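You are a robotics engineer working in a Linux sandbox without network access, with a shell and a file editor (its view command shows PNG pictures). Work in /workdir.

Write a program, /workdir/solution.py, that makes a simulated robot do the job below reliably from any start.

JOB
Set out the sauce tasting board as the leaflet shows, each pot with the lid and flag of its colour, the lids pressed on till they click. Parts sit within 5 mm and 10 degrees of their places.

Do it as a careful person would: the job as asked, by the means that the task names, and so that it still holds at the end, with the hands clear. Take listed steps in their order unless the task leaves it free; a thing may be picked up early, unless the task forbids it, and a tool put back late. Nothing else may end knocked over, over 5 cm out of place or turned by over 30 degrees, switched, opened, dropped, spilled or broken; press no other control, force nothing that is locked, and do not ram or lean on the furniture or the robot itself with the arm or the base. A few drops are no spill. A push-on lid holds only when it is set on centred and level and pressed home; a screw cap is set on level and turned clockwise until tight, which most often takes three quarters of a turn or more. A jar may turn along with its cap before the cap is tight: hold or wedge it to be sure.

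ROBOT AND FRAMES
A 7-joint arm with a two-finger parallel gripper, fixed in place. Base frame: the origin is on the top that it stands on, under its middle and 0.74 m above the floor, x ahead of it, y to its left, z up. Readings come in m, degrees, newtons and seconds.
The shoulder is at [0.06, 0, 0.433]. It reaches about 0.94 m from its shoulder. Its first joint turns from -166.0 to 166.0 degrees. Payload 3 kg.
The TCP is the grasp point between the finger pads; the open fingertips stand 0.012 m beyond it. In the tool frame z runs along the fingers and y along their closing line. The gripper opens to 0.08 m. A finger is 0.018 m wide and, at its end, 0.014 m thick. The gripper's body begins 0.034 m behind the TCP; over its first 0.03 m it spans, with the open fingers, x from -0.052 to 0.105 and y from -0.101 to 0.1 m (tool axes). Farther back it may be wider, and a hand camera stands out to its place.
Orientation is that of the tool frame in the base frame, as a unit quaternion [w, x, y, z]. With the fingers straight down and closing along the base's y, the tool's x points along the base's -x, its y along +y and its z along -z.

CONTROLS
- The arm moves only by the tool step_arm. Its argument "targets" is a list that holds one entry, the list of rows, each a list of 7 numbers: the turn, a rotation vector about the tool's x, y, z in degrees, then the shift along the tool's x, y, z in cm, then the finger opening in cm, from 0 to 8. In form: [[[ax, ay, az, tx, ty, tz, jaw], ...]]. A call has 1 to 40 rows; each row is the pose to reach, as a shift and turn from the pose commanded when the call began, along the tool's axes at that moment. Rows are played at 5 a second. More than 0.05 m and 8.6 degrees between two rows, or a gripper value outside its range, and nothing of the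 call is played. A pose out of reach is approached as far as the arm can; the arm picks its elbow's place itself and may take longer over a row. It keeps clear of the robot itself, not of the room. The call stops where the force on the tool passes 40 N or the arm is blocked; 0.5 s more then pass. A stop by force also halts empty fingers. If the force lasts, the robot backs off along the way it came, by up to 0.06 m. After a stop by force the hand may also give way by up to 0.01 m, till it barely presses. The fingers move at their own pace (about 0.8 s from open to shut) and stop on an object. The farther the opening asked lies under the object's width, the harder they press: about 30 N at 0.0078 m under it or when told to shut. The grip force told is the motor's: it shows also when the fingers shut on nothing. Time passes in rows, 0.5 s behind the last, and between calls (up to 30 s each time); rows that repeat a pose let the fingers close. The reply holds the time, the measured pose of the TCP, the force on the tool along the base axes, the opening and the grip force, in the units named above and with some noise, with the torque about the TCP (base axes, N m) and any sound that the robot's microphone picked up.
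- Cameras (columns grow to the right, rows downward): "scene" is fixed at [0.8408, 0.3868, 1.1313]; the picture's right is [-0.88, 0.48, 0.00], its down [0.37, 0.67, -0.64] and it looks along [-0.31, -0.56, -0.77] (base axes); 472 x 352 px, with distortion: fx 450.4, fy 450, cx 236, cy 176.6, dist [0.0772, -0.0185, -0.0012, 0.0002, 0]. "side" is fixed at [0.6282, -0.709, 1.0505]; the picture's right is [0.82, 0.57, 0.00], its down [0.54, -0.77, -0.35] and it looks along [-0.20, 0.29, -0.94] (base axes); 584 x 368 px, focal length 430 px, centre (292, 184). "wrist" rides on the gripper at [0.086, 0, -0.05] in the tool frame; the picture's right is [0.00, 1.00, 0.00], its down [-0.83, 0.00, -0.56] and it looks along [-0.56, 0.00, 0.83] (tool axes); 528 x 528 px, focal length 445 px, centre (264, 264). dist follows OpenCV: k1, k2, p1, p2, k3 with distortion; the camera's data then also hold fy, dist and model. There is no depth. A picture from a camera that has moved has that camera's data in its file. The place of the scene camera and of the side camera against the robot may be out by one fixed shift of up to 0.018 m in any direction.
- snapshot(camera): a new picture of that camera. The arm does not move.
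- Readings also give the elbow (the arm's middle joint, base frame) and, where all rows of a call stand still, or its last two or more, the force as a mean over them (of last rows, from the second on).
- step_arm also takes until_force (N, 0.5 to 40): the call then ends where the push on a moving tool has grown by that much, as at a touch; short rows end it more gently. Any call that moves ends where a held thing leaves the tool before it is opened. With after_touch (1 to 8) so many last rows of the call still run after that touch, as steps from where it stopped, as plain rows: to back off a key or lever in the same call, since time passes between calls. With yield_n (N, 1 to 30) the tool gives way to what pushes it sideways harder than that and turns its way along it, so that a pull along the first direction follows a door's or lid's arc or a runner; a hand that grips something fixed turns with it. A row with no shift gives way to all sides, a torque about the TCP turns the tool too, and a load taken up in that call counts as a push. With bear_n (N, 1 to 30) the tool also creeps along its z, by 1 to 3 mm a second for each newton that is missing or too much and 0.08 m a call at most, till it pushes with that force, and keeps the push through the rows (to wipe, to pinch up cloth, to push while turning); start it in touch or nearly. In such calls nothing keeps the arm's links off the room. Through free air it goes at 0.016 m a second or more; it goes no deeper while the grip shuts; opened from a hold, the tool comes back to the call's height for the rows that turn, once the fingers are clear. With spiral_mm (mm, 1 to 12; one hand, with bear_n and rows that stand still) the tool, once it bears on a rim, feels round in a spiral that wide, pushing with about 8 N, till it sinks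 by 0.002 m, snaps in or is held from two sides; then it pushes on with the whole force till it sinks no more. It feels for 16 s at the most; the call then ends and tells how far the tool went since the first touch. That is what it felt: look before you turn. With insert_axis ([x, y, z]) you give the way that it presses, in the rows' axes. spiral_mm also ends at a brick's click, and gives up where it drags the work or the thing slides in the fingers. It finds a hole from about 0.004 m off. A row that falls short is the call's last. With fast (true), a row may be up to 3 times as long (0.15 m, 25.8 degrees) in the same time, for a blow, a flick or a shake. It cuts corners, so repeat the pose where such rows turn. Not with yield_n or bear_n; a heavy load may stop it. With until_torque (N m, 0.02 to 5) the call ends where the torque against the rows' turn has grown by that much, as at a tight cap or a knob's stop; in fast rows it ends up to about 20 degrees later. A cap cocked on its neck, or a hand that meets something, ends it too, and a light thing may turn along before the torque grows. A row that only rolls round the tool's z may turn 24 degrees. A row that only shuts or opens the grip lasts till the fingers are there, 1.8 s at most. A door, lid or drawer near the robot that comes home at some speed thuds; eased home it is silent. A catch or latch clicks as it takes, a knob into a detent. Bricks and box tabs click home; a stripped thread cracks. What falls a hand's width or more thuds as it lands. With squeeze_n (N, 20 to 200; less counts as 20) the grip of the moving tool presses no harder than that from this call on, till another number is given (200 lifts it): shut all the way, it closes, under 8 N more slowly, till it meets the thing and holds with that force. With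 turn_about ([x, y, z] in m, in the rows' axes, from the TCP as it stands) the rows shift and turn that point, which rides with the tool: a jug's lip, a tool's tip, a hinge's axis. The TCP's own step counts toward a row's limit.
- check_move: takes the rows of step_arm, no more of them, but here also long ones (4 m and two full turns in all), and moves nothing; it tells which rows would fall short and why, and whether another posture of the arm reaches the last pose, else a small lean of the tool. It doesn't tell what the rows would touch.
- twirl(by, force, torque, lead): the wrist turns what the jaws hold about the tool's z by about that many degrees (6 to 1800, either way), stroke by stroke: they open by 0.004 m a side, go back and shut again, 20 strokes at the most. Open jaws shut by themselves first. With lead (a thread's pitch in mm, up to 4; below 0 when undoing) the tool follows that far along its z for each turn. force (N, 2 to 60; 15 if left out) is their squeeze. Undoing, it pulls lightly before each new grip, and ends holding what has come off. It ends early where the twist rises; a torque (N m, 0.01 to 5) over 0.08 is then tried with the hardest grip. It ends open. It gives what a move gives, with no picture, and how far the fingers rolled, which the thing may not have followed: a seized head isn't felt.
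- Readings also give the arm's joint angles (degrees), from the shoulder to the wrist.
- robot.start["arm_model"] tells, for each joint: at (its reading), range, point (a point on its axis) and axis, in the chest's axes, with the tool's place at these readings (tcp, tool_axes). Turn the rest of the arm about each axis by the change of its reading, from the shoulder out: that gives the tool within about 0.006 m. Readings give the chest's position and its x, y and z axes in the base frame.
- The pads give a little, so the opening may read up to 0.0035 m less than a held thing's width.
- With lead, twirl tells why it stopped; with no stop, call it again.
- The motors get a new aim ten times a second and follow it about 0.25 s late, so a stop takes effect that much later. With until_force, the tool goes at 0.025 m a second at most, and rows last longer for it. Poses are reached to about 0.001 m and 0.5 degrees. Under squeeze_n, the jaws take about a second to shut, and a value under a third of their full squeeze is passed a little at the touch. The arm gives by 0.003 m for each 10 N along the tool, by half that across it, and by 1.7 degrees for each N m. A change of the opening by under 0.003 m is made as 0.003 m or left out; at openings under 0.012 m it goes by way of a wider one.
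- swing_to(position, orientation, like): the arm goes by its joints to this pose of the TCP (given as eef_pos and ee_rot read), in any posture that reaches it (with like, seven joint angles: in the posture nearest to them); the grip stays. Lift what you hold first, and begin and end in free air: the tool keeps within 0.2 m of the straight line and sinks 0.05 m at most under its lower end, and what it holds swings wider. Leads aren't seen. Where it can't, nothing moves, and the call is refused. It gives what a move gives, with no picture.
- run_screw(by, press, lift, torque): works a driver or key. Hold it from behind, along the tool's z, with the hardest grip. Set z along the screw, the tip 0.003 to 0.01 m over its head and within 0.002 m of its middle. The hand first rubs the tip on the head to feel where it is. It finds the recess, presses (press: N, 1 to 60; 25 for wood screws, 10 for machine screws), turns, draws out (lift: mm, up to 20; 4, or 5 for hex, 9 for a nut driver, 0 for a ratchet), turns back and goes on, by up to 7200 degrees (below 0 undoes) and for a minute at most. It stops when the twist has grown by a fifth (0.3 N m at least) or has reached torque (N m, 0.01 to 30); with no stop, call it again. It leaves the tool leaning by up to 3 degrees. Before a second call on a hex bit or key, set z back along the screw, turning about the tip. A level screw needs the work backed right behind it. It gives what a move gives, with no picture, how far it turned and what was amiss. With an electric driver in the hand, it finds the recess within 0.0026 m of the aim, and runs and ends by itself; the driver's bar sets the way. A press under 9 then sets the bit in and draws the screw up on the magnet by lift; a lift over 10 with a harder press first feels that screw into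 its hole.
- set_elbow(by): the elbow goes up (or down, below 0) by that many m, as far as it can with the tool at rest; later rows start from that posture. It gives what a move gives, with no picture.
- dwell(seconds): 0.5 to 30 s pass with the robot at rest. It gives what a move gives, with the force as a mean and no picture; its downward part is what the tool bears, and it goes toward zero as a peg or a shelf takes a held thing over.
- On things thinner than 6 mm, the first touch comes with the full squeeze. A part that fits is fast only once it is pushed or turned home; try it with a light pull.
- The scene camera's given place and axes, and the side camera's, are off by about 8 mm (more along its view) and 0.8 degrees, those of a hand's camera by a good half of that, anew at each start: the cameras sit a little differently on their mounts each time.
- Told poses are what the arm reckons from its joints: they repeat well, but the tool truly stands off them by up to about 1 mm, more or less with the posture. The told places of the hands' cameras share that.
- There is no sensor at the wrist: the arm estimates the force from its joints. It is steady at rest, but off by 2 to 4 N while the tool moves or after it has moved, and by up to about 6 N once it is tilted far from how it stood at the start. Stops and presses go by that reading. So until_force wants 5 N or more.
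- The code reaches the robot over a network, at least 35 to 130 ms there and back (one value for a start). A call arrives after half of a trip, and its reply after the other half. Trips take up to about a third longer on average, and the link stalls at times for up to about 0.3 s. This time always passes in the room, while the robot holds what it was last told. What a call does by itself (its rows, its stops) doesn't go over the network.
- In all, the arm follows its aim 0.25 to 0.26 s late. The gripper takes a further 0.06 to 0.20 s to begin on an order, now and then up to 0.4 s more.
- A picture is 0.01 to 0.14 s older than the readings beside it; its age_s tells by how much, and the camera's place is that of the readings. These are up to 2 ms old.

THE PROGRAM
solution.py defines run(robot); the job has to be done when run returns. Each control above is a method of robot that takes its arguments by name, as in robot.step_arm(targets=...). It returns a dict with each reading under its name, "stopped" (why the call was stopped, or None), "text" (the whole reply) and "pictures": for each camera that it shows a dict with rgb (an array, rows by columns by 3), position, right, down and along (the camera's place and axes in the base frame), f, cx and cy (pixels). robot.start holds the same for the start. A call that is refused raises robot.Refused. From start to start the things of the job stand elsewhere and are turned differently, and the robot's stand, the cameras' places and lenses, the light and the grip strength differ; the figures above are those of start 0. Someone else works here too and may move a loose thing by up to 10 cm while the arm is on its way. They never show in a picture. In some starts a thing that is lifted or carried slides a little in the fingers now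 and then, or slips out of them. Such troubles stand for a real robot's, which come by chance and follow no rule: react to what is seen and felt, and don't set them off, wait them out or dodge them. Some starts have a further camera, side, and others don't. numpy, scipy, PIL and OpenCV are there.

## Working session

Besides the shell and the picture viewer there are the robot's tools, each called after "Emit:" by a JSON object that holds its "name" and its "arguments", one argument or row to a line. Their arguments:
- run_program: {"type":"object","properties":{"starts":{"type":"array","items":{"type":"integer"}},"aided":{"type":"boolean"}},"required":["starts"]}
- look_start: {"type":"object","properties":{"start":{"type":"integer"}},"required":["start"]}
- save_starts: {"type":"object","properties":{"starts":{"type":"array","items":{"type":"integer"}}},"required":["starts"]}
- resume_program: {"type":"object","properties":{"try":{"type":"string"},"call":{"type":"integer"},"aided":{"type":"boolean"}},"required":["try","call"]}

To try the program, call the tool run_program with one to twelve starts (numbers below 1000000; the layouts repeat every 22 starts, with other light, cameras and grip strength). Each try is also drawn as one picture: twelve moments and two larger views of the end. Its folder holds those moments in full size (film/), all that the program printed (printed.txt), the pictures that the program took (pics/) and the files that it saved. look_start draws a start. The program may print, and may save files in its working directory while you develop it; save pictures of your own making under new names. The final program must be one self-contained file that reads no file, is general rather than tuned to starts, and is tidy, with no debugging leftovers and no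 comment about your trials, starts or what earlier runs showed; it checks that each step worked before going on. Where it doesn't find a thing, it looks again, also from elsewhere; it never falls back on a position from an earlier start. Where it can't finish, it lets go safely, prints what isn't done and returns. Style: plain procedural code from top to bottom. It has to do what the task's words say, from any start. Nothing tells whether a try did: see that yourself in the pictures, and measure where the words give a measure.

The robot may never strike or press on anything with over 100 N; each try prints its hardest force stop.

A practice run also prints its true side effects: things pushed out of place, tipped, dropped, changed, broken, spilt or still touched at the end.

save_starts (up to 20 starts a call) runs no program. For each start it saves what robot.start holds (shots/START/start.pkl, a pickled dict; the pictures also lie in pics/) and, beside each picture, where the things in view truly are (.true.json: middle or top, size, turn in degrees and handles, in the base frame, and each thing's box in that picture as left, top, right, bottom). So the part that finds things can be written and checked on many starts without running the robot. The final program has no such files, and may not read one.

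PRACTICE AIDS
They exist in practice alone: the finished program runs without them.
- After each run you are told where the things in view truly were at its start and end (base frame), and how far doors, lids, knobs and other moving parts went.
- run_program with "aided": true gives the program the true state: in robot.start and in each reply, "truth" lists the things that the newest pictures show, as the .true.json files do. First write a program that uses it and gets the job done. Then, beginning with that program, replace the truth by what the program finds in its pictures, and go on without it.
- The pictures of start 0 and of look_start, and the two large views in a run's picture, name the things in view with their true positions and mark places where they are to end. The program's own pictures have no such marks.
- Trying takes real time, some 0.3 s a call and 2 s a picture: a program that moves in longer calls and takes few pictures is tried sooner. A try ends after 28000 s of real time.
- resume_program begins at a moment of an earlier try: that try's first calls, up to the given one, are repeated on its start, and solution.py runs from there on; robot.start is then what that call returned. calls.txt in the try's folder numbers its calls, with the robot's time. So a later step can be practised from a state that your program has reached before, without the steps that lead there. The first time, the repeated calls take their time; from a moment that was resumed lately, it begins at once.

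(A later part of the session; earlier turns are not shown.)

```bash
cd /workdir && wc -l src/*.py && cat build.py ed.py
```

```text
  210 src/a_base.py
  242 src/b_motion.py
  274 src/c_see.py
  305 src/d_parts.py
  252 src/f_plan.py
  259 src/g_job.py
   71 src/z_dev.py
   23 src/zz_chaos.py
 1636 total
import sys,glob,re
dev='final' not in sys.argv
parts=[open(f).read().strip('\n') for f in sorted(glob.glob('src/[a-y]_*.py'))]
s='\n\n\n'.join(parts)+'\n'
if dev: s+=open('src/z_dev.py').read()+(open('src/zz_chaos.py').read() if 'chaos' in sys.argv else '')
else: s=re.sub(r'.*S\.dbg.*\n','',s)
open('solution.py','w').write(s); compile(s,'solution.py','exec'); print(len(s.split('\n')),'lines')
def sub(f,a,b):
    f='src/'+F[f]; s=open(f).read(); assert s.count(a)==1,(f,a,s.count(a)); open(f,'w').write(s.replace(a,b))
def between(f,a,b,new):
    f='src/'+F[f]; s=open(f).read(); i=s.index(a); j=s.index(b,i) if b else len(s); open(f,'w').write(s[:i]+new+s[j:])
import os
F={n[0]:n for n in os.listdir('src') if n.endswith('.py')}
```

```bash
cd /workdir && cat src/a_base.py src/b_motion.py
```

```text
"""Sets out the sauce tasting board in the leaflet's order: pots, lids, flags, cups, handles.

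Lengths are in metres, angles in degrees, poses are 4x4 matrices in the base frame.
The board's frame lies on the table under its middle, x towards its labelled front, y along it.
A part's frame lies in the middle of its foot, z towards its top.
"""
import re
from itertools import product
from types import SimpleNamespace

import cv2
import numpy as np
from numpy.linalg import inv, norm
from scipy import ndimage
from scipy.optimize import least_squares
from scipy.spatial.transform import Rotation

S = SimpleNamespace()


# ---------------------------------------------------------------- geometry

def shift(x=0.0, y=0.0, z=0.0):
    pose = np.eye(4)
    pose[:3, 3] = x, y, z
    return pose


def turn(x=0.0, y=0.0, z=0.0):
    pose = np.eye(4)
    pose[:3, :3] = cv2.Rodrigues(np.radians([float(x), float(y), float(z)]))[0]
    return pose


def nudge(six):
    """A small motion given as three millimetres and three degrees."""
    return shift(*np.asarray(six[:3]) / 1000) @ turn(*six[3:6])


def apply(pose, points):
    return np.asarray(points) @ pose[:3, :3].T + pose[:3, 3]


def rotvec(pose):
    return Rotation.from_matrix(pose[..., :3, :3]).as_rotvec(degrees=True)


def unit(vectors):
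    return vectors / (norm(vectors, axis=-1, keepdims=True) + 1e-12)


def angle_between(a, b):
    return np.degrees(np.arccos(np.clip(unit(a) @ unit(b), -1, 1)))


def bearing_of(vector):
    return np.degrees(np.arctan2(vector[1], vector[0]))


def apart(a, b):
    return norm(a[:3, 3] - b[:3, 3])


def blend(a, b, share):
    step = inv(a) @ b
    return a @ shift(*step[:3, 3] * share) @ turn(*rotvec(step) * share)


def ring(radius, z=0.0, count=60):
    a = np.arange(count) * 2 * np.pi / count
    return np.c_[radius * np.cos(a), radius * np.sin(a), np.full(count, z)]


def cone(low_radius, high_radius, low, high):
    return np.vstack([ring(low_radius, low), ring(high_radius, high)])


def grid(x0, x1, y0, y1, z0, z1, step=9.0):
    """Points that fill a box; by default only its corners."""
    axes = [np.linspace(a, b, int(np.ceil((b - a) / step)) + 1) for a, b in ((x0, x1), (y0, y1), (z0, z1))]
    return np.stack(np.meshgrid(*axes, indexing="ij"), -1).reshape(-1, 3)


def slab(half_x, half_y, low, high):
    return grid(-half_x, half_x, -half_y, half_y, low, high)


def first_item(pair):
    return pair[0]


def tilt(pose):
    return angle_between(pose[:3, 2], UP)


def stood_up(pose):
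    """The pose's orientation, turned the shortest way until its z points up."""
    axis = unit(np.cross(pose[:3, 2], UP))
    return turn(*axis * tilt(pose)) @ shift(*-pose[:3, 3]) @ pose


UP = np.array([0.0, 0.0, 1.0])
DOWN = turn(y=180)
SHOULDER = np.array([0.06, 0.0, 0.433])
LENS = shift(0.086, 0, -0.05) @ turn(y=-34.25) @ turn(z=90)


# ---------------------------------------------------------------- the kit

MAT_TOP, WELL_FLOOR, BOARD_TOP, POT_RIM, LID_SEAT = 0.010, 0.022, 0.036, 0.064, 0.056
POT_ROW, FLAG_ROW, CUP_ROW = 0.042, -0.006, -0.048
COLUMN = {"yellow": -0.108, "orange": -0.036, "red": 0.036, "green": 0.108}
CUP_COLUMN = {"green": -0.072, "orange": 0.072}
HANDLE_COLUMN = (-0.156, 0.156)

STAND = (-0.3, 0.147, -0.135, 0.228, 0, 0.101)
MAT = (-0.105, 0.215, -0.38, 0.38)
FLAG_RACK = (0.152, 0.178, -0.125, 0.125, -1, 0.032)
HANDLE_RACK = (-0.089, 0.015, 0.225, 0.335, -1, 0.024)
TRAY = (-0.157, -0.031, 0.41, 0.611, -1, 0.013, 0.015)
TRAY_FOOD = (-0.145, -0.045, 0.43, 0.61, -1, 0.045, 0.018)

BAR = shift(z=0.064) @ turn(y=90)
ROUND = ("pot", "lid", "cup")
BODIES = {"pot": [cone(0.0188, 0.02305, 0.0012, 0.0335), cone(0.02, 0.0255, 0, 0.042)],
          "lid": [cone(0.02895, 0.02905, 0, 0.0105)],
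          "cup": [cone(0.0185, 0.023, 0, 0.06)],
          "flag": [slab(0.00195, 0.0178, 0.0562, 0.0798), np.vstack([slab(0.002, 0.005, 0.0018, 0.056), slab(0.001, 0.0038, 0, 0)])],
          "handle": [apply(BAR, cone(0.007, 0.007, -0.052, 0.052)),
                     *(np.vstack([cone(0.004, 0.004, 0.0012, 0.057), ring(0.0028)]) + [x, 0, 0] for x in (-0.04, 0.04))]}
RIMS = {"pot": (ring(0.0195), ring(0.02305, 0.0335)), "lid": (ring(0.029), ring(0.029, 0.0105)),
        "cup": (ring(0.0185), ring(0.021, 0.06))}
STICKS = cone(0.02, 0.022, 0.06, 0.091)
LYING = {"pot": turn(y=82.5), "cup": turn(y=85.7), "flag": turn(y=90), "handle": turn(x=87.3)}
HEART = {"pot": 0.028, "lid": 0.007, "cup": 0.04, "flag": 0.064, "handle": 0.064}
FILLING = {kind: np.vstack([(1 - share) * body + share * np.roll(body, len(body) // 2 + 1, 0)
                            for body in bodies + [STICKS] * (kind == "cup") for share in (0, 0.2, 0.4)])
           for kind, bodies in BODIES.items()}


def kit():
    """The parts in the leaflet's order, each with its place on the board."""
    places = [("pot", colour, shift(POT_ROW, y, WELL_FLOOR)) for colour, y in COLUMN.items()]
    places += [("lid", colour, shift(POT_ROW, y, LID_SEAT)) for colour, y in COLUMN.items()]
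    places += [("flag", colour, shift(FLAG_ROW, y, WELL_FLOOR)) for colour, y in COLUMN.items()]
    places += [("cup", colour, shift(CUP_ROW, y, WELL_FLOOR)) for colour, y in CUP_COLUMN.items()]
    places += [("handle", "black", shift(0, y, WELL_FLOOR)) for y in HANDLE_COLUMN]
    return [SimpleNamespace(kind=kind, colour=colour, place=place, pose=None, hints=[], doubted=None,
                            pressed=False, upside_down=False) for kind, colour, place in places]


def partner(part, kind):
    """The other part of that kind which has this one's colour, if there is one."""
    return next((other for other in S.parts if other is not part and (other.kind, other.colour) == (kind, part.colour)), None)


def heart(kind, pose):
    """The middle of a part's coloured bulk."""
    return apply(pose, UP * HEART[kind])


# ---------------------------------------------------------------- arm model

def forward(joints):
    """Tool poses, joint places and joint axes for rows of joint angles."""
    model, chest = S.robot.start["arm_model"], np.array(S.robot.start["chest position"])
    poses = np.tile(np.eye(4), (len(joints), 1, 1))
    places, axes = [], []
    for j in range(7):
        axis, place = unit(np.array(model["axis"][j])), chest + model["point"][j]
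        places.append(poses[:, :3, :3] @ place + poses[:, :3, 3])
        axes.append(poses[:, :3, :3] @ axis)
        cross = np.cross(np.eye(3), axis)
        a = np.radians(joints[:, j] - model["at"][j])[:, None, None]
        step = np.tile(np.eye(4), (len(joints), 1, 1))
        step[:, :3, :3] += np.sin(a) * cross + (1 - np.cos(a)) * (cross @ cross)
        step[:, :3, 3] = place - step[:, :3, :3] @ place
        poses = poses @ step
    home = shift(*chest + model["tcp"])
    home[:3, :3] = Rotation.from_matrix(np.array(model["tool_axes"]).T).as_matrix()
    return poses @ home, np.stack(places, 1), np.stack(axes, 1)


def postures(goals):
    """Elbow-up joint angles for tool poses, and the strain of each (inf: out of reach)."""
    goals = np.array(goals)
    low, high = np.array(S.robot.start["arm_model"]["range"]).T
    easy_low, easy_high = low + [25, 89, 100, 36, 40, 20, 32], high - [25, 8, 100, 7, 40, 20, 32]
    habit = np.array([0, 0, 0.01, 0, 0.002, 0, 0])
    bearing = np.degrees(np.arctan2(goals[:, 1, 3], goals[:, 0, 3] - SHOULDER[0]))
    heading = np.degrees(np.arctan2(-goals[:, 1, 0] - goals[:, 0, 1], goals[:, 1, 1] - goals[:, 0, 0]))
    joints = np.tile([0.0, 25, 0, 120, 0, 35, 0], (len(goals), 1))
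    joints[:, 0], joints[:, 6] = bearing, (bearing - heading + 225) % 360 - 225
    for weight in np.r_[np.geomspace(10, 1500, 26), [1500] * 8]:
        poses, places, axes = forward(joints)
        miss = np.c_[goals[:, :3, 3] - poses[:, :3, 3],
                     0.2 * np.radians(rotvec(goals[:, :3, :3] @ poses[:, :3, :3].transpose(0, 2, 1)))]
        slope = np.radians(weight) * np.concatenate([np.cross(axes, poses[:, None, :3, 3] - places), 0.2 * axes], 2)
        beyond = joints - np.clip(joints, easy_low, easy_high)
        stiff = (beyond != 0) / np.where(beyond > 0, np.minimum(high - easy_high, 18), 18)
        damping = 2e-4 + 2e-4 * weight ** 2 * norm(miss, axis=1, keepdims=True)
        normal = slope @ slope.transpose(0, 2, 1) + (stiff ** 2 + habit ** 2 + damping)[:, :, None] * np.eye(7)
        pull = (slope @ miss[:, :, None])[:, :, 0] * weight - stiff ** 2 * beyond - habit ** 2 * joints
        step = np.linalg.solve(normal, pull[:, :, None])[:, :, 0]
        joints = joints + step / np.maximum(1, np.abs(step).max(1, keepdims=True) / 25)
    strain = ((stiff * beyond) ** 2 + (habit * joints) ** 2).sum(1)
    good = (norm(miss, axis=1) < 0.001) & (joints > low + 1).all(1) & (joints < high - 1).all(1) & (joints[:, 1] > -33)
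    return joints, np.where(good, strain, np.inf)


# ---------------------------------------------------------------- moving

def take_reading(reply):
    """Notes the tool's pose, a click, and whether the held part has left the fingers."""
    w, x, y, z = reply["ee_rot"]
    S.reply = reply
    S.tool = shift(*reply["eef_pos"])
    S.tool[:3, :3] = Rotation.from_quat([x, y, z, w]).as_matrix()
    S.clicked = S.clicked or bool(re.search(r"heard.*(snap|click)", reply["text"]))
    if S.held and ("left the tool" in reply["text"] or reply["width"] < S.width / 2):
        lose(S.held)


def lose(part):
    """Notes that the part is not where it was believed to be, but likely somewhere under the hand."""
    S.held, part.pose, part.hints = None, None, [S.tool[:3, 3] * [1, 1, 0] + BOARD_TOP * UP]


def rows_for(poses):
    """Poses as rows from the present aim, their turns running on past half a turn."""
    rows, before = [], np.zeros(3)
    for step in inv(S.aim) @ poses:
        short = rotvec(step)
        before = min(short, short - 360 * unit(short), key=lambda angles: norm(angles - before))
        rows.append([*before.tolist(), *(step[:3, 3] * 100).tolist(), float(S.jaw * 100)])
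    return [rows]


def play(poses, **options):
    """Runs the tool through the poses, one a row. False if it was stopped or fell short."""
    while poses:
        count = 1
        while count < min(40, len(poses)) and norm(rotvec(inv(S.aim) @ poses[count])) < 165:
            count += 1
        take_reading(S.robot.step_arm(targets=rows_for(poses[:count]), **options))
        if S.reply["stopped"] or "out of reach" in S.reply["text"]:
            S.aim = S.tool
            return False
        S.aim, poses = poses[count - 1], poses[count:]
    return True


def in_rows(corners, pace):
    """Cuts a path into rows of at most pace metres and 8 degrees, eased at both ends."""
    sizes = [max(apart(a, b) / pace, norm(rotvec(inv(a) @ b)) / 8, 1e-6) for a, b in zip(corners, corners[1:])]
    marks = np.r_[0, np.cumsum(sizes)]
    speeds = np.r_[0.5, np.ones(int(marks[-1])), 0.5]
    rows = []
    for along in np.cumsum(speeds) / speeds.sum() * marks[-1]:
        k = min(np.searchsorted(marks, along) - 1, len(sizes) - 1)
        rows.append(blend(corners[k], corners[k + 1], (along - marks[k]) / sizes[k]))
    return rows


def move(goal, pace=0.02, **options):
    return play(in_rows([S.aim, goal], pace) + [goal], **options)


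def feel(path, pace, force, slack):
    """Follows the path until a touch. The force reading is rough, so a stop more than slack from its end is tried again."""
    held = S.held
    play(in_rows([S.aim] + path, pace) + path[-1:], until_force=force)
    if apart(S.tool, path[-1]) > slack and S.held is held:
        left = [pose for pose in path if pose[2, 3] < S.tool[2, 3]][:-1] + path[-1:]
        play(in_rows([S.aim] + left, pace) + path[-1:], until_force=force)
    return apart(S.tool, path[-1]) <= slack


def set_jaw(opening, **options):
    S.jaw = min(opening, 0.08)
    if not play([S.aim] * 7, **options):
        play([S.aim] * 7, **options)


# ---------------------------------------------------------------- keeping clear

def solid(frame, x0, x1, y0, y1, z0, z1, rounding=0.0):
    """A box whose upright edges may be rounded, up to a cylinder."""
    pose = frame @ shift((x0 + x1) / 2, (y0 + y1) / 2, (z0 + z1) / 2)
    return SimpleNamespace(inverse=inv(pose), half=np.array([x1 - x0, y1 - y0, z1 - z0]) / 2, rounding=rounding)


def drum(frame, radius, z0, z1):
    return solid(frame, -radius, radius, -radius, radius, z0, z1, radius)


def distance(points, body):
    """From each point to the solid; below zero inside it."""
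    x, y, z = (np.abs(apply(body.inverse, points)) - body.half + [body.rounding, body.rounding, 0]).T
    side = np.hypot(np.maximum(x, 0), np.maximum(y, 0)) + np.minimum(np.maximum(x, y), 0) - body.rounding
    return np.maximum(side, z)


def gaps(points, solids):
    """The least distance to each solid; exact only for the near ones."""
    rough = [distance(points[::13], body).min() for body in solids]
    return np.array([gap if gap > 0.06 else distance(points, body).min() for gap, body in zip(rough, solids)])


def part_solids(kind, pose):
    if kind == "flag":
        return [solid(pose, -0.002, 0.002, -0.018, 0.018, 0.055, 0.08), solid(pose, -0.002, 0.002, -0.005, 0.005, 0, 0.055)]
    if kind == "handle":
        return [drum(pose @ BAR, 0.007, -0.052, 0.052), *(drum(pose @ shift(x), 0.004, 0, 0.06) for x in (-0.04, 0.04))]
    drums = {"pot": [(0.0225, 0, 0.02), (0.0255, 0.02, 0.042)], "lid": [(0.029, 0, 0.012)],
             "cup": [(0.021, 0, 0.091), (0.023, 0.03, 0.06)]}
    return [drum(pose, *size) for size in drums[kind]]


def supports():
    """What parts can rest on: table, mat, board, the racks of flags and handles."""
    return [solid(S.station, -2, 2, -2, 2, -1, 0), solid(S.station, *MAT, -1, MAT_TOP),
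            solid(S.board, -0.08, 0.08, -0.17, 0.17, -1, BOARD_TOP),
            solid(S.station, *FLAG_RACK), solid(S.station, *HANDLE_RACK)]


def surroundings():
    """The robot's stand, foot and post, and once they are found, the tray and the leaflet."""
    return [solid(np.eye(4), *STAND), drum(shift(0.05), 0.085, 0.1, 0.5), drum(shift(-0.18, 0.17), 0.06, 0, 1.5)] + S.beside


def obstacles(but=None):
    parts = [part for part in S.parts if part.pose is not None and part is not but and part is not S.held]
    return supports() + surroundings() + [body for part in parts for body in part_solids(part.kind, part.pose)]


def skin(*limits, step=0.01):
    """Points on the faces of a box."""
    points = grid(*limits, step)
    return points[((points == points.min(0)) | (points == points.max(0))).any(1)]


PALM = np.vstack([skin(-0.022, 0.022, -0.1, 0.1, -0.034, -0.034), skin(-0.029, 0.029, -0.103, 0.103, -0.11, -0.045),
                  skin(-0.053, -0.03, -0.02, 0.02, -0.08, -0.038), skin(0.03, 0.106, -0.016, 0.016, -0.075, -0.034),
                  cone(0.085, 0.095, -0.11, -0.15), cone(0.06, 0.06, -0.2, -0.28)])
FINGER = np.vstack([grid(-0.009 - slant / 8, 0.009 + slant / 8, slant / 2, 0.014 + slant, z, z, 0.005)
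                    for z in np.linspace(-0.032, 0.012, 10) for slant in [np.interp(z, [-0.03, -0.008], [0.014, 0])]])


def fingers(opening):
    return [(FINGER + [0, opening / 2, 0]) * [1, side, 1] for side in (1, -1)]


def hand(opening):
    return np.vstack([PALM, *fingers(opening)])


def swept(points, poses):
    return np.vstack([apply(pose, points) for pose in poses])


def within_reach(pose):
    """The pose, moved out or in until the wrist is neither too near to the shoulder nor too far from it."""
    along = pose[:3, 2]
    flange = pose[:3, 3] - 0.207 * along - SHOULDER
    outward = unit(flange * [1, 1, 0])
    wrist = flange - 0.088 * unit(outward - outward @ along * along)
    folded, leant_back, far = np.sqrt(np.maximum(np.array([0.235, 0.393, 0.705]) ** 2 - (wrist[2] - [0, 0.325, 0]) ** 2, 0))
    return shift(*outward * (np.clip(wrist @ outward, max(folded, leant_back - 0.03), far) - wrist @ outward)) @ pose


def raised(pose, height):
    """The pose drawn back and up to at least that height."""
    way = unit(UP - pose[:3, 2])
    return within_reach(shift(*way * max(0, height - pose[2, 3]) / way[2]) @ pose)


def polar(pose, last_joint):
    """A tool pose as bearing, radius and height from the shoulder, two leans, and the roll nearest to the last joint's angle."""
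    x, y, z = pose[:3, 3] - SHOULDER
    bearing = bearing_of([x, y])
    leant = turn(z=-bearing) @ pose @ DOWN
    roll = last_joint + (180 - rotvec(stood_up(leant))[2] - last_joint) % 360 - 180
    return np.r_[bearing, np.hypot(x, y), z, rotvec(leant @ inv(stood_up(leant)))[:2], roll]


def across(first, last):
    """Poses that lead round the shoulder from one to the other, rolling the way that the last joint can."""
    ends = polar(first, S.reply["joint angles"][6]), polar(last, postures([last])[0][0, 6])
    count = 2 + int(np.abs((ends[1] - ends[0]) / [2, 0.02, 0.02, 6, 6, 12]).max())
    return [within_reach(shift(*SHOULDER) @ turn(z=bearing) @ shift(radius, 0, z) @ turn(*leans) @ turn(z=-roll) @ DOWN)
            for bearing, radius, z, *leans, roll in np.linspace(*ends, count)]


def way_up(pose, height, points, solids):
    """Poses that lead from this one up to the height: straight up, or slanting where the arm or the room call for it."""
    rises = np.linspace(0, height - pose[2, 3], 5)[1:]
    outward = unit((pose[:3, 3] - SHOULDER) * [1, 1, 0])
    ways = (UP, 3 * UP - pose[:3, 2], UP - pose[:3, 2], 5 * UP + outward, 2 * UP + outward)
    paths = [[shift(*way / way[2] * rise) @ pose for rise in rises] for way in ways]
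    paths.append([raised(pose, pose[2, 3] + rise) for rise in rises])
    strains = np.minimum(postures(np.vstack(paths))[1], 100).reshape(len(paths), -1).mean(1)
    room = [min(gaps(swept(points, path), solids).min(), 0.008) for path in paths]
    return paths[np.argmax(room - 0.0005 * strains - 0.0002 * np.arange(len(paths)))]


def route(goal):
    """Up, across and down, at the first height that clears everything."""
    points, solids, lowest = hand(max(S.jaw, S.reply["width"])), obstacles(), 0.14
    if S.held:
        points = np.vstack([points, apply(inv(S.grip), FILLING[S.held.kind])])
        lowest = 0.19 * any(part.pose is None for part in S.parts)
    best = (-np.inf, None)
    for height in max(lowest, S.aim[2, 3], goal[2, 3]) + np.arange(0, 0.21, 0.015):
        up, down = (way_up(pose, height, points, solids) for pose in (S.aim, goal))
        path = up + across(up[-1], down[-1]) + down[::-1]
        room = gaps(swept(points, path[3:-3]), solids).min()
        best = max(best, (room - 0.02 * height, path), key=first_item)
        if room > 0.016:
            break
    return best[1] + [goal]


def can_follow(path):
    return "fall short" not in S.robot.check_move(targets=rows_for(path[:-3:1 + len(path) // 30] + path[-3:]))["text"]


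def swing(goal):
    """Goes by the joints, high over the table, into an easy posture."""
    over = raised(goal, 0.3)
    x, y, z, w = Rotation.from_matrix(over[:3, :3]).as_quat().tolist()
    joints, strain = postures([over])
    play(in_rows([S.aim] + route(raised(S.aim, 0.3)), 0.04))
    try:
        take_reading(S.robot.swing_to(position=over[:3, 3].tolist(), orientation=[w, x, y, z],
                                      **({"like": joints[0].tolist()} if strain[0] < np.inf else {})))
    except S.robot.Refused:
        return
    S.aim = S.tool


def travel(goal):
    """Takes the tool to a pose in free air. True if it got there with what it held."""
    S.aim, held = S.tool, S.held
    path = route(goal)
    _, lean, upper_roll, _, lower_roll, _, _ = S.reply["joint angles"]
    twisted = not held and (abs(upper_roll) > (20 if lean < -20 else 45) or abs(lower_roll) > 110)
    if twisted or not can_follow(path):
        swing(goal)
        path = route(goal)
    play(in_rows([S.aim] + path, 0.03 if held else 0.045) + [goal])
    return apart(S.tool, goal) < 0.01 and S.held is held
```

```bash
cd /workdir && cat src/c_see.py
```

```text
# ---------------------------------------------------------------- pictures

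TONE_MIX = np.array([[0.3, 1.5, 0.0], [0.5, -1.5, 1.5], [0.2, 0.0, -1.5]], np.float32)
HUES = {"red": (1, 6, 0.2, 0.7), "orange": (13, 6.5, 0.25, 0.9), "yellow": (59, 9, 0.2, 0.9), "green": (133, 30, 0.05, 0.4)}


def snap():
    """A picture of the hand camera, with the pose of the tool that took it."""
    picture, tool = S.robot.snapshot(camera="wrist")["pictures"]["wrist"], S.tool.copy()
    axes = np.array([picture["right"], picture["down"], picture["along"]]).T
    tool[:3, :3] = Rotation.from_matrix(axes @ LENS[:3, :3].T).as_matrix()
    rgb = cv2.GaussianBlur(picture["rgb"].astype(np.float32), (0, 0), 0.8)
    return SimpleNamespace(rgb=rgb, tone=np.sqrt(rgb + 4) @ TONE_MIX, tool=tool, width=S.reply["width"], maps={},
                           f=picture["f"], centre=np.array([picture["cx"], picture["cy"]]) - 0.5)


def look_at(target, heading, slant, away):
    """A picture of the target from the nearest direction that the arm can take, in a list; empty if there is none."""
    tools, costs = [], []
    for swerve in range(-180, 180, 15):
        for tip in (0, -10, 10, -20, 20):
            tool = turn(z=heading + swerve) @ DOWN @ turn(y=34 - slant - tip)
            tools.append(shift(*target - apply(tool @ LENS, UP * away)) @ tool)
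            costs.append((swerve / 60) ** 2 + (tip / 20) ** 2)
    costs, solids = 3 * postures(tools)[1] + costs, obstacles()
    S.jaw = S.jaw if S.held else 0.08
    for k in np.argsort(costs):
        if costs[k] < np.inf and gaps(apply(tools[k], hand(0.08)), solids).min() > 0.04:
            travel(tools[k])
            return [snap()]
    return []


def eye(view):
    return (view.tool @ S.lens)[:3, 3]


def project(view, points):
    local = apply(inv(view.tool @ S.lens), points)
    return view.centre + view.f * local[..., :2] / np.maximum(local[..., 2:], 1e-2)


def sample(image, pixels):
    sheet = pixels.reshape(-1, *pixels.shape[-2:]).astype(np.float32, copy=False)
    values = cv2.remap(image, sheet, None, cv2.INTER_LINEAR, borderMode=cv2.BORDER_REPLICATE)
    return values.reshape(pixels.shape[:-1] + image.shape[2:])


def set_masks(views, hides=lambda view, part: False):
    """Marks where each picture is hidden neither by the fingers nor by the parts that count as hiding."""
    for view in views:
        bodies = [apply(view.tool, finger) for finger in fingers(view.width)]
        for part in S.parts:
            if part.pose is not None and hides(view, part):
                pose = view.tool @ inv(S.grip) if part is S.held else part.pose
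                bodies += [apply(pose, body) for body in BODIES[part.kind] + [STICKS] * (part.kind == "cup")]
        mask = np.ones(view.rgb.shape[:2], np.float32)
        for body in bodies:
            cv2.fillConvexPoly(mask, cv2.convexHull(project(view, body).round().astype(np.int32)), 0)
        view.mask = cv2.erode(mask, np.ones((7, 7)), borderValue=0)


def likeness(view, colour):
    """How much each pixel looks like the colour. Glare and clear walls leave the hue in linear light unchanged."""
    if colour not in view.maps:
        level = np.log((cv2.GaussianBlur(view.rgb, (0, 0), 1) + 12) / (S.grey + 12))
        red, green, blue = np.exp(2.2 * level).transpose(2, 0, 1)
        hue, vivid = np.degrees(np.arctan2(green - blue, red - green)), np.ptp(level, axis=2)
        for name, (middle, spread, pale, full) in HUES.items():
            off = ((hue - middle) / spread) ** 2
            view.maps[name] = np.exp(-off * off) * np.sqrt(np.clip((vivid - pale) / (full - pale), 0, 1))
        view.maps["black"] = np.clip(-1.2 - 3 * level[..., 1], 0, 1) * np.clip(1 + 12 * (level[..., 2] - level[..., 0]), 0, 1)
        view.maps["white"] = np.clip(5 * level[..., 2], 0, 1) * np.clip(2 - 10 * vivid, 0, 1)
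    return view.maps[colour]


def agreement(views, colour, points):
    """The mean likeness of points in space over the pictures that show them, if two or more do."""
    total = sum(sample(np.dstack([likeness(view, colour) * view.mask, view.mask]), project(view, points)) for view in views)
    return total[..., 0] / (total[..., 1] + 0.7) * (total[..., 1] > 1.5)


def edge_map(view, blur):
    """Edge strength (up to 1) times cosine and sine of twice the edge's direction."""
    if blur not in view.maps:
        smooth, scale = cv2.GaussianBlur(view.tone, (0, 0), blur), np.hypot(blur, 1) / 8
        gx, gy = (cv2.Sobel(smooth, cv2.CV_32F, *order, scale=scale) for order in ((1, 0), (0, 1)))
        xx, xy, yy = (gx * gx).sum(2), (gx * gy).sum(2), (gy * gy).sum(2)
        view.maps[blur] = np.dstack([xx - yy, 2 * xy]) / (xx + yy + 0.04)[..., None]
    return view.maps[blur]


def doubled(normals):
    return np.c_[normals[:, 0] ** 2 - normals[:, 1] ** 2, 2 * normals[:, 0] * normals[:, 1]]


# ---------------------------------------------------------------- fitting lines to edges

def loop_lines(corners, spacing):
    """Rows of point and direction along a closed line."""
    sides = np.roll(corners, -1, 0) - corners
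    ends = np.cumsum(norm(sides, axis=1))
    count = max(8, int(ends[-1] / spacing))
    along = (np.arange(count) + 0.5) * ends[-1] / count
    k = np.searchsorted(ends, along)
    ways = unit(sides[k])
    return np.hstack([corners[k] + sides[k] - ways * (ends[k] - along)[:, None], ways])


def rectangle(half_x, half_y):
    return np.array([[1, 1, 0], [-1, 1, 0], [-1, -1, 0], [1, -1, 0]]) * [half_x, half_y, 0]


def drawn(view, pose, lines):
    """Where the lines fall in the picture, and their normals there."""
    pixels, ahead = project(view, apply(pose, [lines[:, :3], lines[:, :3] + 1e-4 * lines[:, 3:]]))
    return pixels, unit(ahead - pixels)[:, ::-1] * [1, -1]


def find_edges(view, pose, lines, reach):
    """For line points with an edge within reach: the point, the edge's pixel, and the normal weighted by its clearness."""
    pixels, normals = drawn(view, pose, lines)
    steps = np.arange(-reach - 2, reach + 2.1, 0.5)
    beside = (normals[:, ::-1] * [1, -1])[:, None, None] * np.array([-2, -0.7, 0.7, 2])[:, None]
    spots = pixels[:, None, None] + normals[:, None, None] * steps[:, None, None] + beside
    profile = sample(view.tone, spots.reshape(len(lines), -1, 2)).reshape(len(lines), -1, 4, 3).mean(2)
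    slope = norm(profile[:, 2:] - profile[:, :-2], axis=2)
    before, here, after, steps = slope[:, :-2], slope[:, 1:-1], slope[:, 2:], steps[2:-2]
    clear = here ** 2 / (here ** 2 + 0.02) * ((here >= before) & (here > after))
    best = np.arange(len(lines)), (clear * np.sqrt(here) * np.exp(-(steps / reach) ** 2)).argmax(1)
    fraction = (before - after)[best] / np.minimum((before - 2 * here + after)[best], -1e-6) / 4
    edges = pixels + (steps[best[1]] + np.clip(fraction, -0.25, 0.25))[:, None] * normals
    keep = (sample(view.mask, pixels) > 0.9) & (clear[best] > 0.15)
    return lines[keep, :3], edges[keep], (normals * clear[best][:, None])[keep]


def misses(views, pose, edges):
    return np.concatenate([((project(view, apply(pose, points)) - pixels) * normals).sum(1)
                           for view, (points, pixels, normals) in zip(views, edges)])


def settle(model, views, pose, pivot, slack, reaches=(5, 4, 3, 2, 1.5)):
    """Pulls the lines that model(view, pose) gives onto edges, moving about the pivot by some slack (mm, degrees)."""
    values, stiff, start = np.zeros(6), 1 / np.array(slack, float) ** 2, inv(pivot) @ pose
    for reach in reaches:
        edges = [find_edges(view, pose, model(view, pose), reach) for view in views]
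        for _ in range(2):
            left, *moved = (misses(views, pivot @ nudge(values + step) @ start, edges) for step in np.eye(7, 6, -1) * 0.01)
            slope, trust = (np.array(moved) - left) / 0.01, 0.5 / (1 + (3 * left / reach) ** 2)
            values -= np.linalg.solve(slope * trust @ slope.T + np.diag(stiff), slope * trust @ left + stiff * values)
        pose = pivot @ nudge(values) @ start
    return pose


def on_edges(model, views, pose):
    """From 0 to 1: how much of the model's visible lines lies on edges."""
    total, count = 0, 15
    for view in views:
        pixels, normals = drawn(view, pose, model(view, pose))
        seen = sample(view.mask, pixels)
        total += (sample(edge_map(view, 1.0), pixels) * doubled(normals)).sum(1) @ seen
        count += seen.sum()
    return total / count


def best_slide(view, pose, lines, slides):
    """The pose after the slide that lays most of the lines on edges, and how many points then match."""
    seen = sample(edge_map(view, 1.5) * view.mask[..., None], project(view, apply(pose, lines[:, :3]) + slides[:, None]))
    match = (seen * doubled(drawn(view, pose, lines)[1])).sum((1, 2))
    return shift(*slides[match.argmax()]) @ pose, match.max()


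def best_overlay(chart, cell, pattern, headings):
    """Lays pattern(turn) = (points, values) over a map, x down its rows; the best match and its pose from the corner."""
    best = (0, None)
    for heading in headings:
        points, values = pattern(turn(z=heading))
        cells = (points[:, :2] / cell).round().astype(int)
        stencil = np.zeros((*np.ptp(cells, axis=0) + 1, *chart.shape[2:]), np.float32)
        np.add.at(stencil, tuple((cells - cells.min(0)).T), values)
        _, match, _, at = cv2.minMaxLoc(cv2.matchTemplate(chart, stencil, cv2.TM_CCORR))
        best = max(best, (match, shift(*(at[::-1] - cells.min(0)) * cell) @ turn(z=heading)), key=first_item)
    return best


def sheet_of(corner, rows, columns, cell, z):
    """The points of a map that starts at the corner's pose."""
    x, y = np.indices((rows, columns)) * cell
    return apply(corner, np.dstack([x, y, np.full_like(x, z)]))


# ---------------------------------------------------------------- the board and the leaflet

BOARD_LINES = np.vstack(
    [loop_lines(rectangle(0.08, 0.17), 0.005)]
    + [loop_lines(ring(0.0222) + [POT_ROW, y, 0], 0.003) for y in COLUMN.values()]
    + [loop_lines(rectangle(0.0022, 0.0053) + [FLAG_ROW, y, 0], 0.0015) for y in COLUMN.values()]
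    + [loop_lines(ring(0.02) + [CUP_ROW, y, 0], 0.003) for y in CUP_COLUMN.values()]
    + [loop_lines(ring(0.0043) + [x, y, 0], 0.0015) for y in HANDLE_COLUMN for x in (-0.04, 0.04)]
) + [0, 0, BOARD_TOP, 0, 0, 0]


def board_model(view, pose):
    return BOARD_LINES


def spot_board(centre, headings):
    """Looks down on a spot and searches the picture for the board's pattern of wells."""
    views = look_at(centre, bearing_of(centre), 8, 0.62)
    set_masks(views, lambda view, part: part is S.held)
    for view in views:
        corner = shift(*centre[:2] - 0.51)
        pixels = project(view, sheet_of(corner, 341, 341, 0.003, BOARD_TOP))
        edges = edge_map(SimpleNamespace(tone=sample(view.tone, pixels), maps={}), 0.8) * sample(view.mask, pixels)[..., None]
        match, pose = best_overlay(edges / len(BOARD_LINES), 0.003, lambda spin: (
            apply(spin, BOARD_LINES[:, :3]), -doubled(apply(spin, BOARD_LINES[:, 3:])[:, 1::-1])), headings)
        if pose is not None:
            return match, corner @ pose
    return 0, None


def calibrate(views):
    """Fits the camera's seat on the hand and the board's pose to pictures from several sides."""
    set_masks(views)
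    slid = [best_slide(view, S.board, BOARD_LINES[::3], grid(-0.03, 0.03, -0.03, 0.03, -0.012, 0.012, 0.003)) for view in views]
    views = [view for view, (_, match) in zip(views, slid) if match > 40]
    guesses = [pose for pose, match in slid if match > 40]
    board, values = S.board, np.zeros(10)
    if len(views) < 3:
        return False

    def errors(values):
        S.lens = LENS @ nudge(values)
        S.board = board @ nudge([*values[6:9], 0, 0, values[9]])
        return np.r_[misses(views, S.board, edges), values[:3] * 0.03, values[3:6] * 0.3, np.full(100, 0.4 * values[8])]

    for reach in (5, 4, 2, 1.5):
        edges = [find_edges(view, guess, BOARD_LINES, reach) for view, guess in zip(views, guesses)]
        values = least_squares(errors, values, loss="soft_l1", f_scale=reach / 5).x
        errors(values)
        guesses = [S.board] * len(views)
    return on_edges(board_model, views, S.board) > 0.5


def see_board(views, pivot):
    """The board's pose as these pictures show it, or None if it is not about where it was."""
    set_masks(views, lambda view, part: True)
    slid = max((best_slide(view, S.board, BOARD_LINES[::2], grid(-0.009, 0.009, -0.009, 0.009, 0, 0, 0.001))[::-1]
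                for view in views), key=first_item)[1]
    poses = [settle(board_model, views, pose, pivot, [3, 3, 1.5, 0.1, 0.1, 1], (7, 5, 3, 2, 1.5)) for pose in (S.board, slid)]
    match, pose = max(((on_edges(board_model, views, pose), pose) for pose in poses), key=first_item)
    return pose if match > 0.35 else None


def mat_grey(views):
    """The colour that the grey mat has in these pictures."""
    points = apply(S.station, grid(0.09, 0.14, -0.37, 0.37, MAT_TOP, MAT_TOP, 0.01))
    seen = np.vstack([sample(np.dstack([view.rgb, view.mask]), project(view, points)) for view in views])
    return np.median(seen[seen[:, 3] > 0.9, :3], axis=0)


def leaflet_solid(views):
    """The room that the leaning leaflet takes up; if it is not seen, all of the table behind the mat."""
    set_masks(views)
    corner = S.station @ shift(-0.5, -0.7)
    white = agreement(views, "white", sheet_of(corner, 125, 350, 0.004, 0.005))
    points = grid(-0.02, 0.02, -0.23, 0.23, 0, 0, 0.004)
    signs = np.where((points[:, 0] < 0) & (np.abs(points[:, 1]) < 0.21), 2, -2) / len(points)
    match, foot = best_overlay(white, 0.004, lambda spin: (apply(spin, points), signs), range(-40, 41))
    if match < 0.25:
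        return solid(S.station, -0.5, -0.16, -0.3, 0.3, 0, 0.27)
    return solid(corner @ foot @ turn(y=-30), -0.15, 0.006, -0.218, 0.218, -0.01, 0.31)
```

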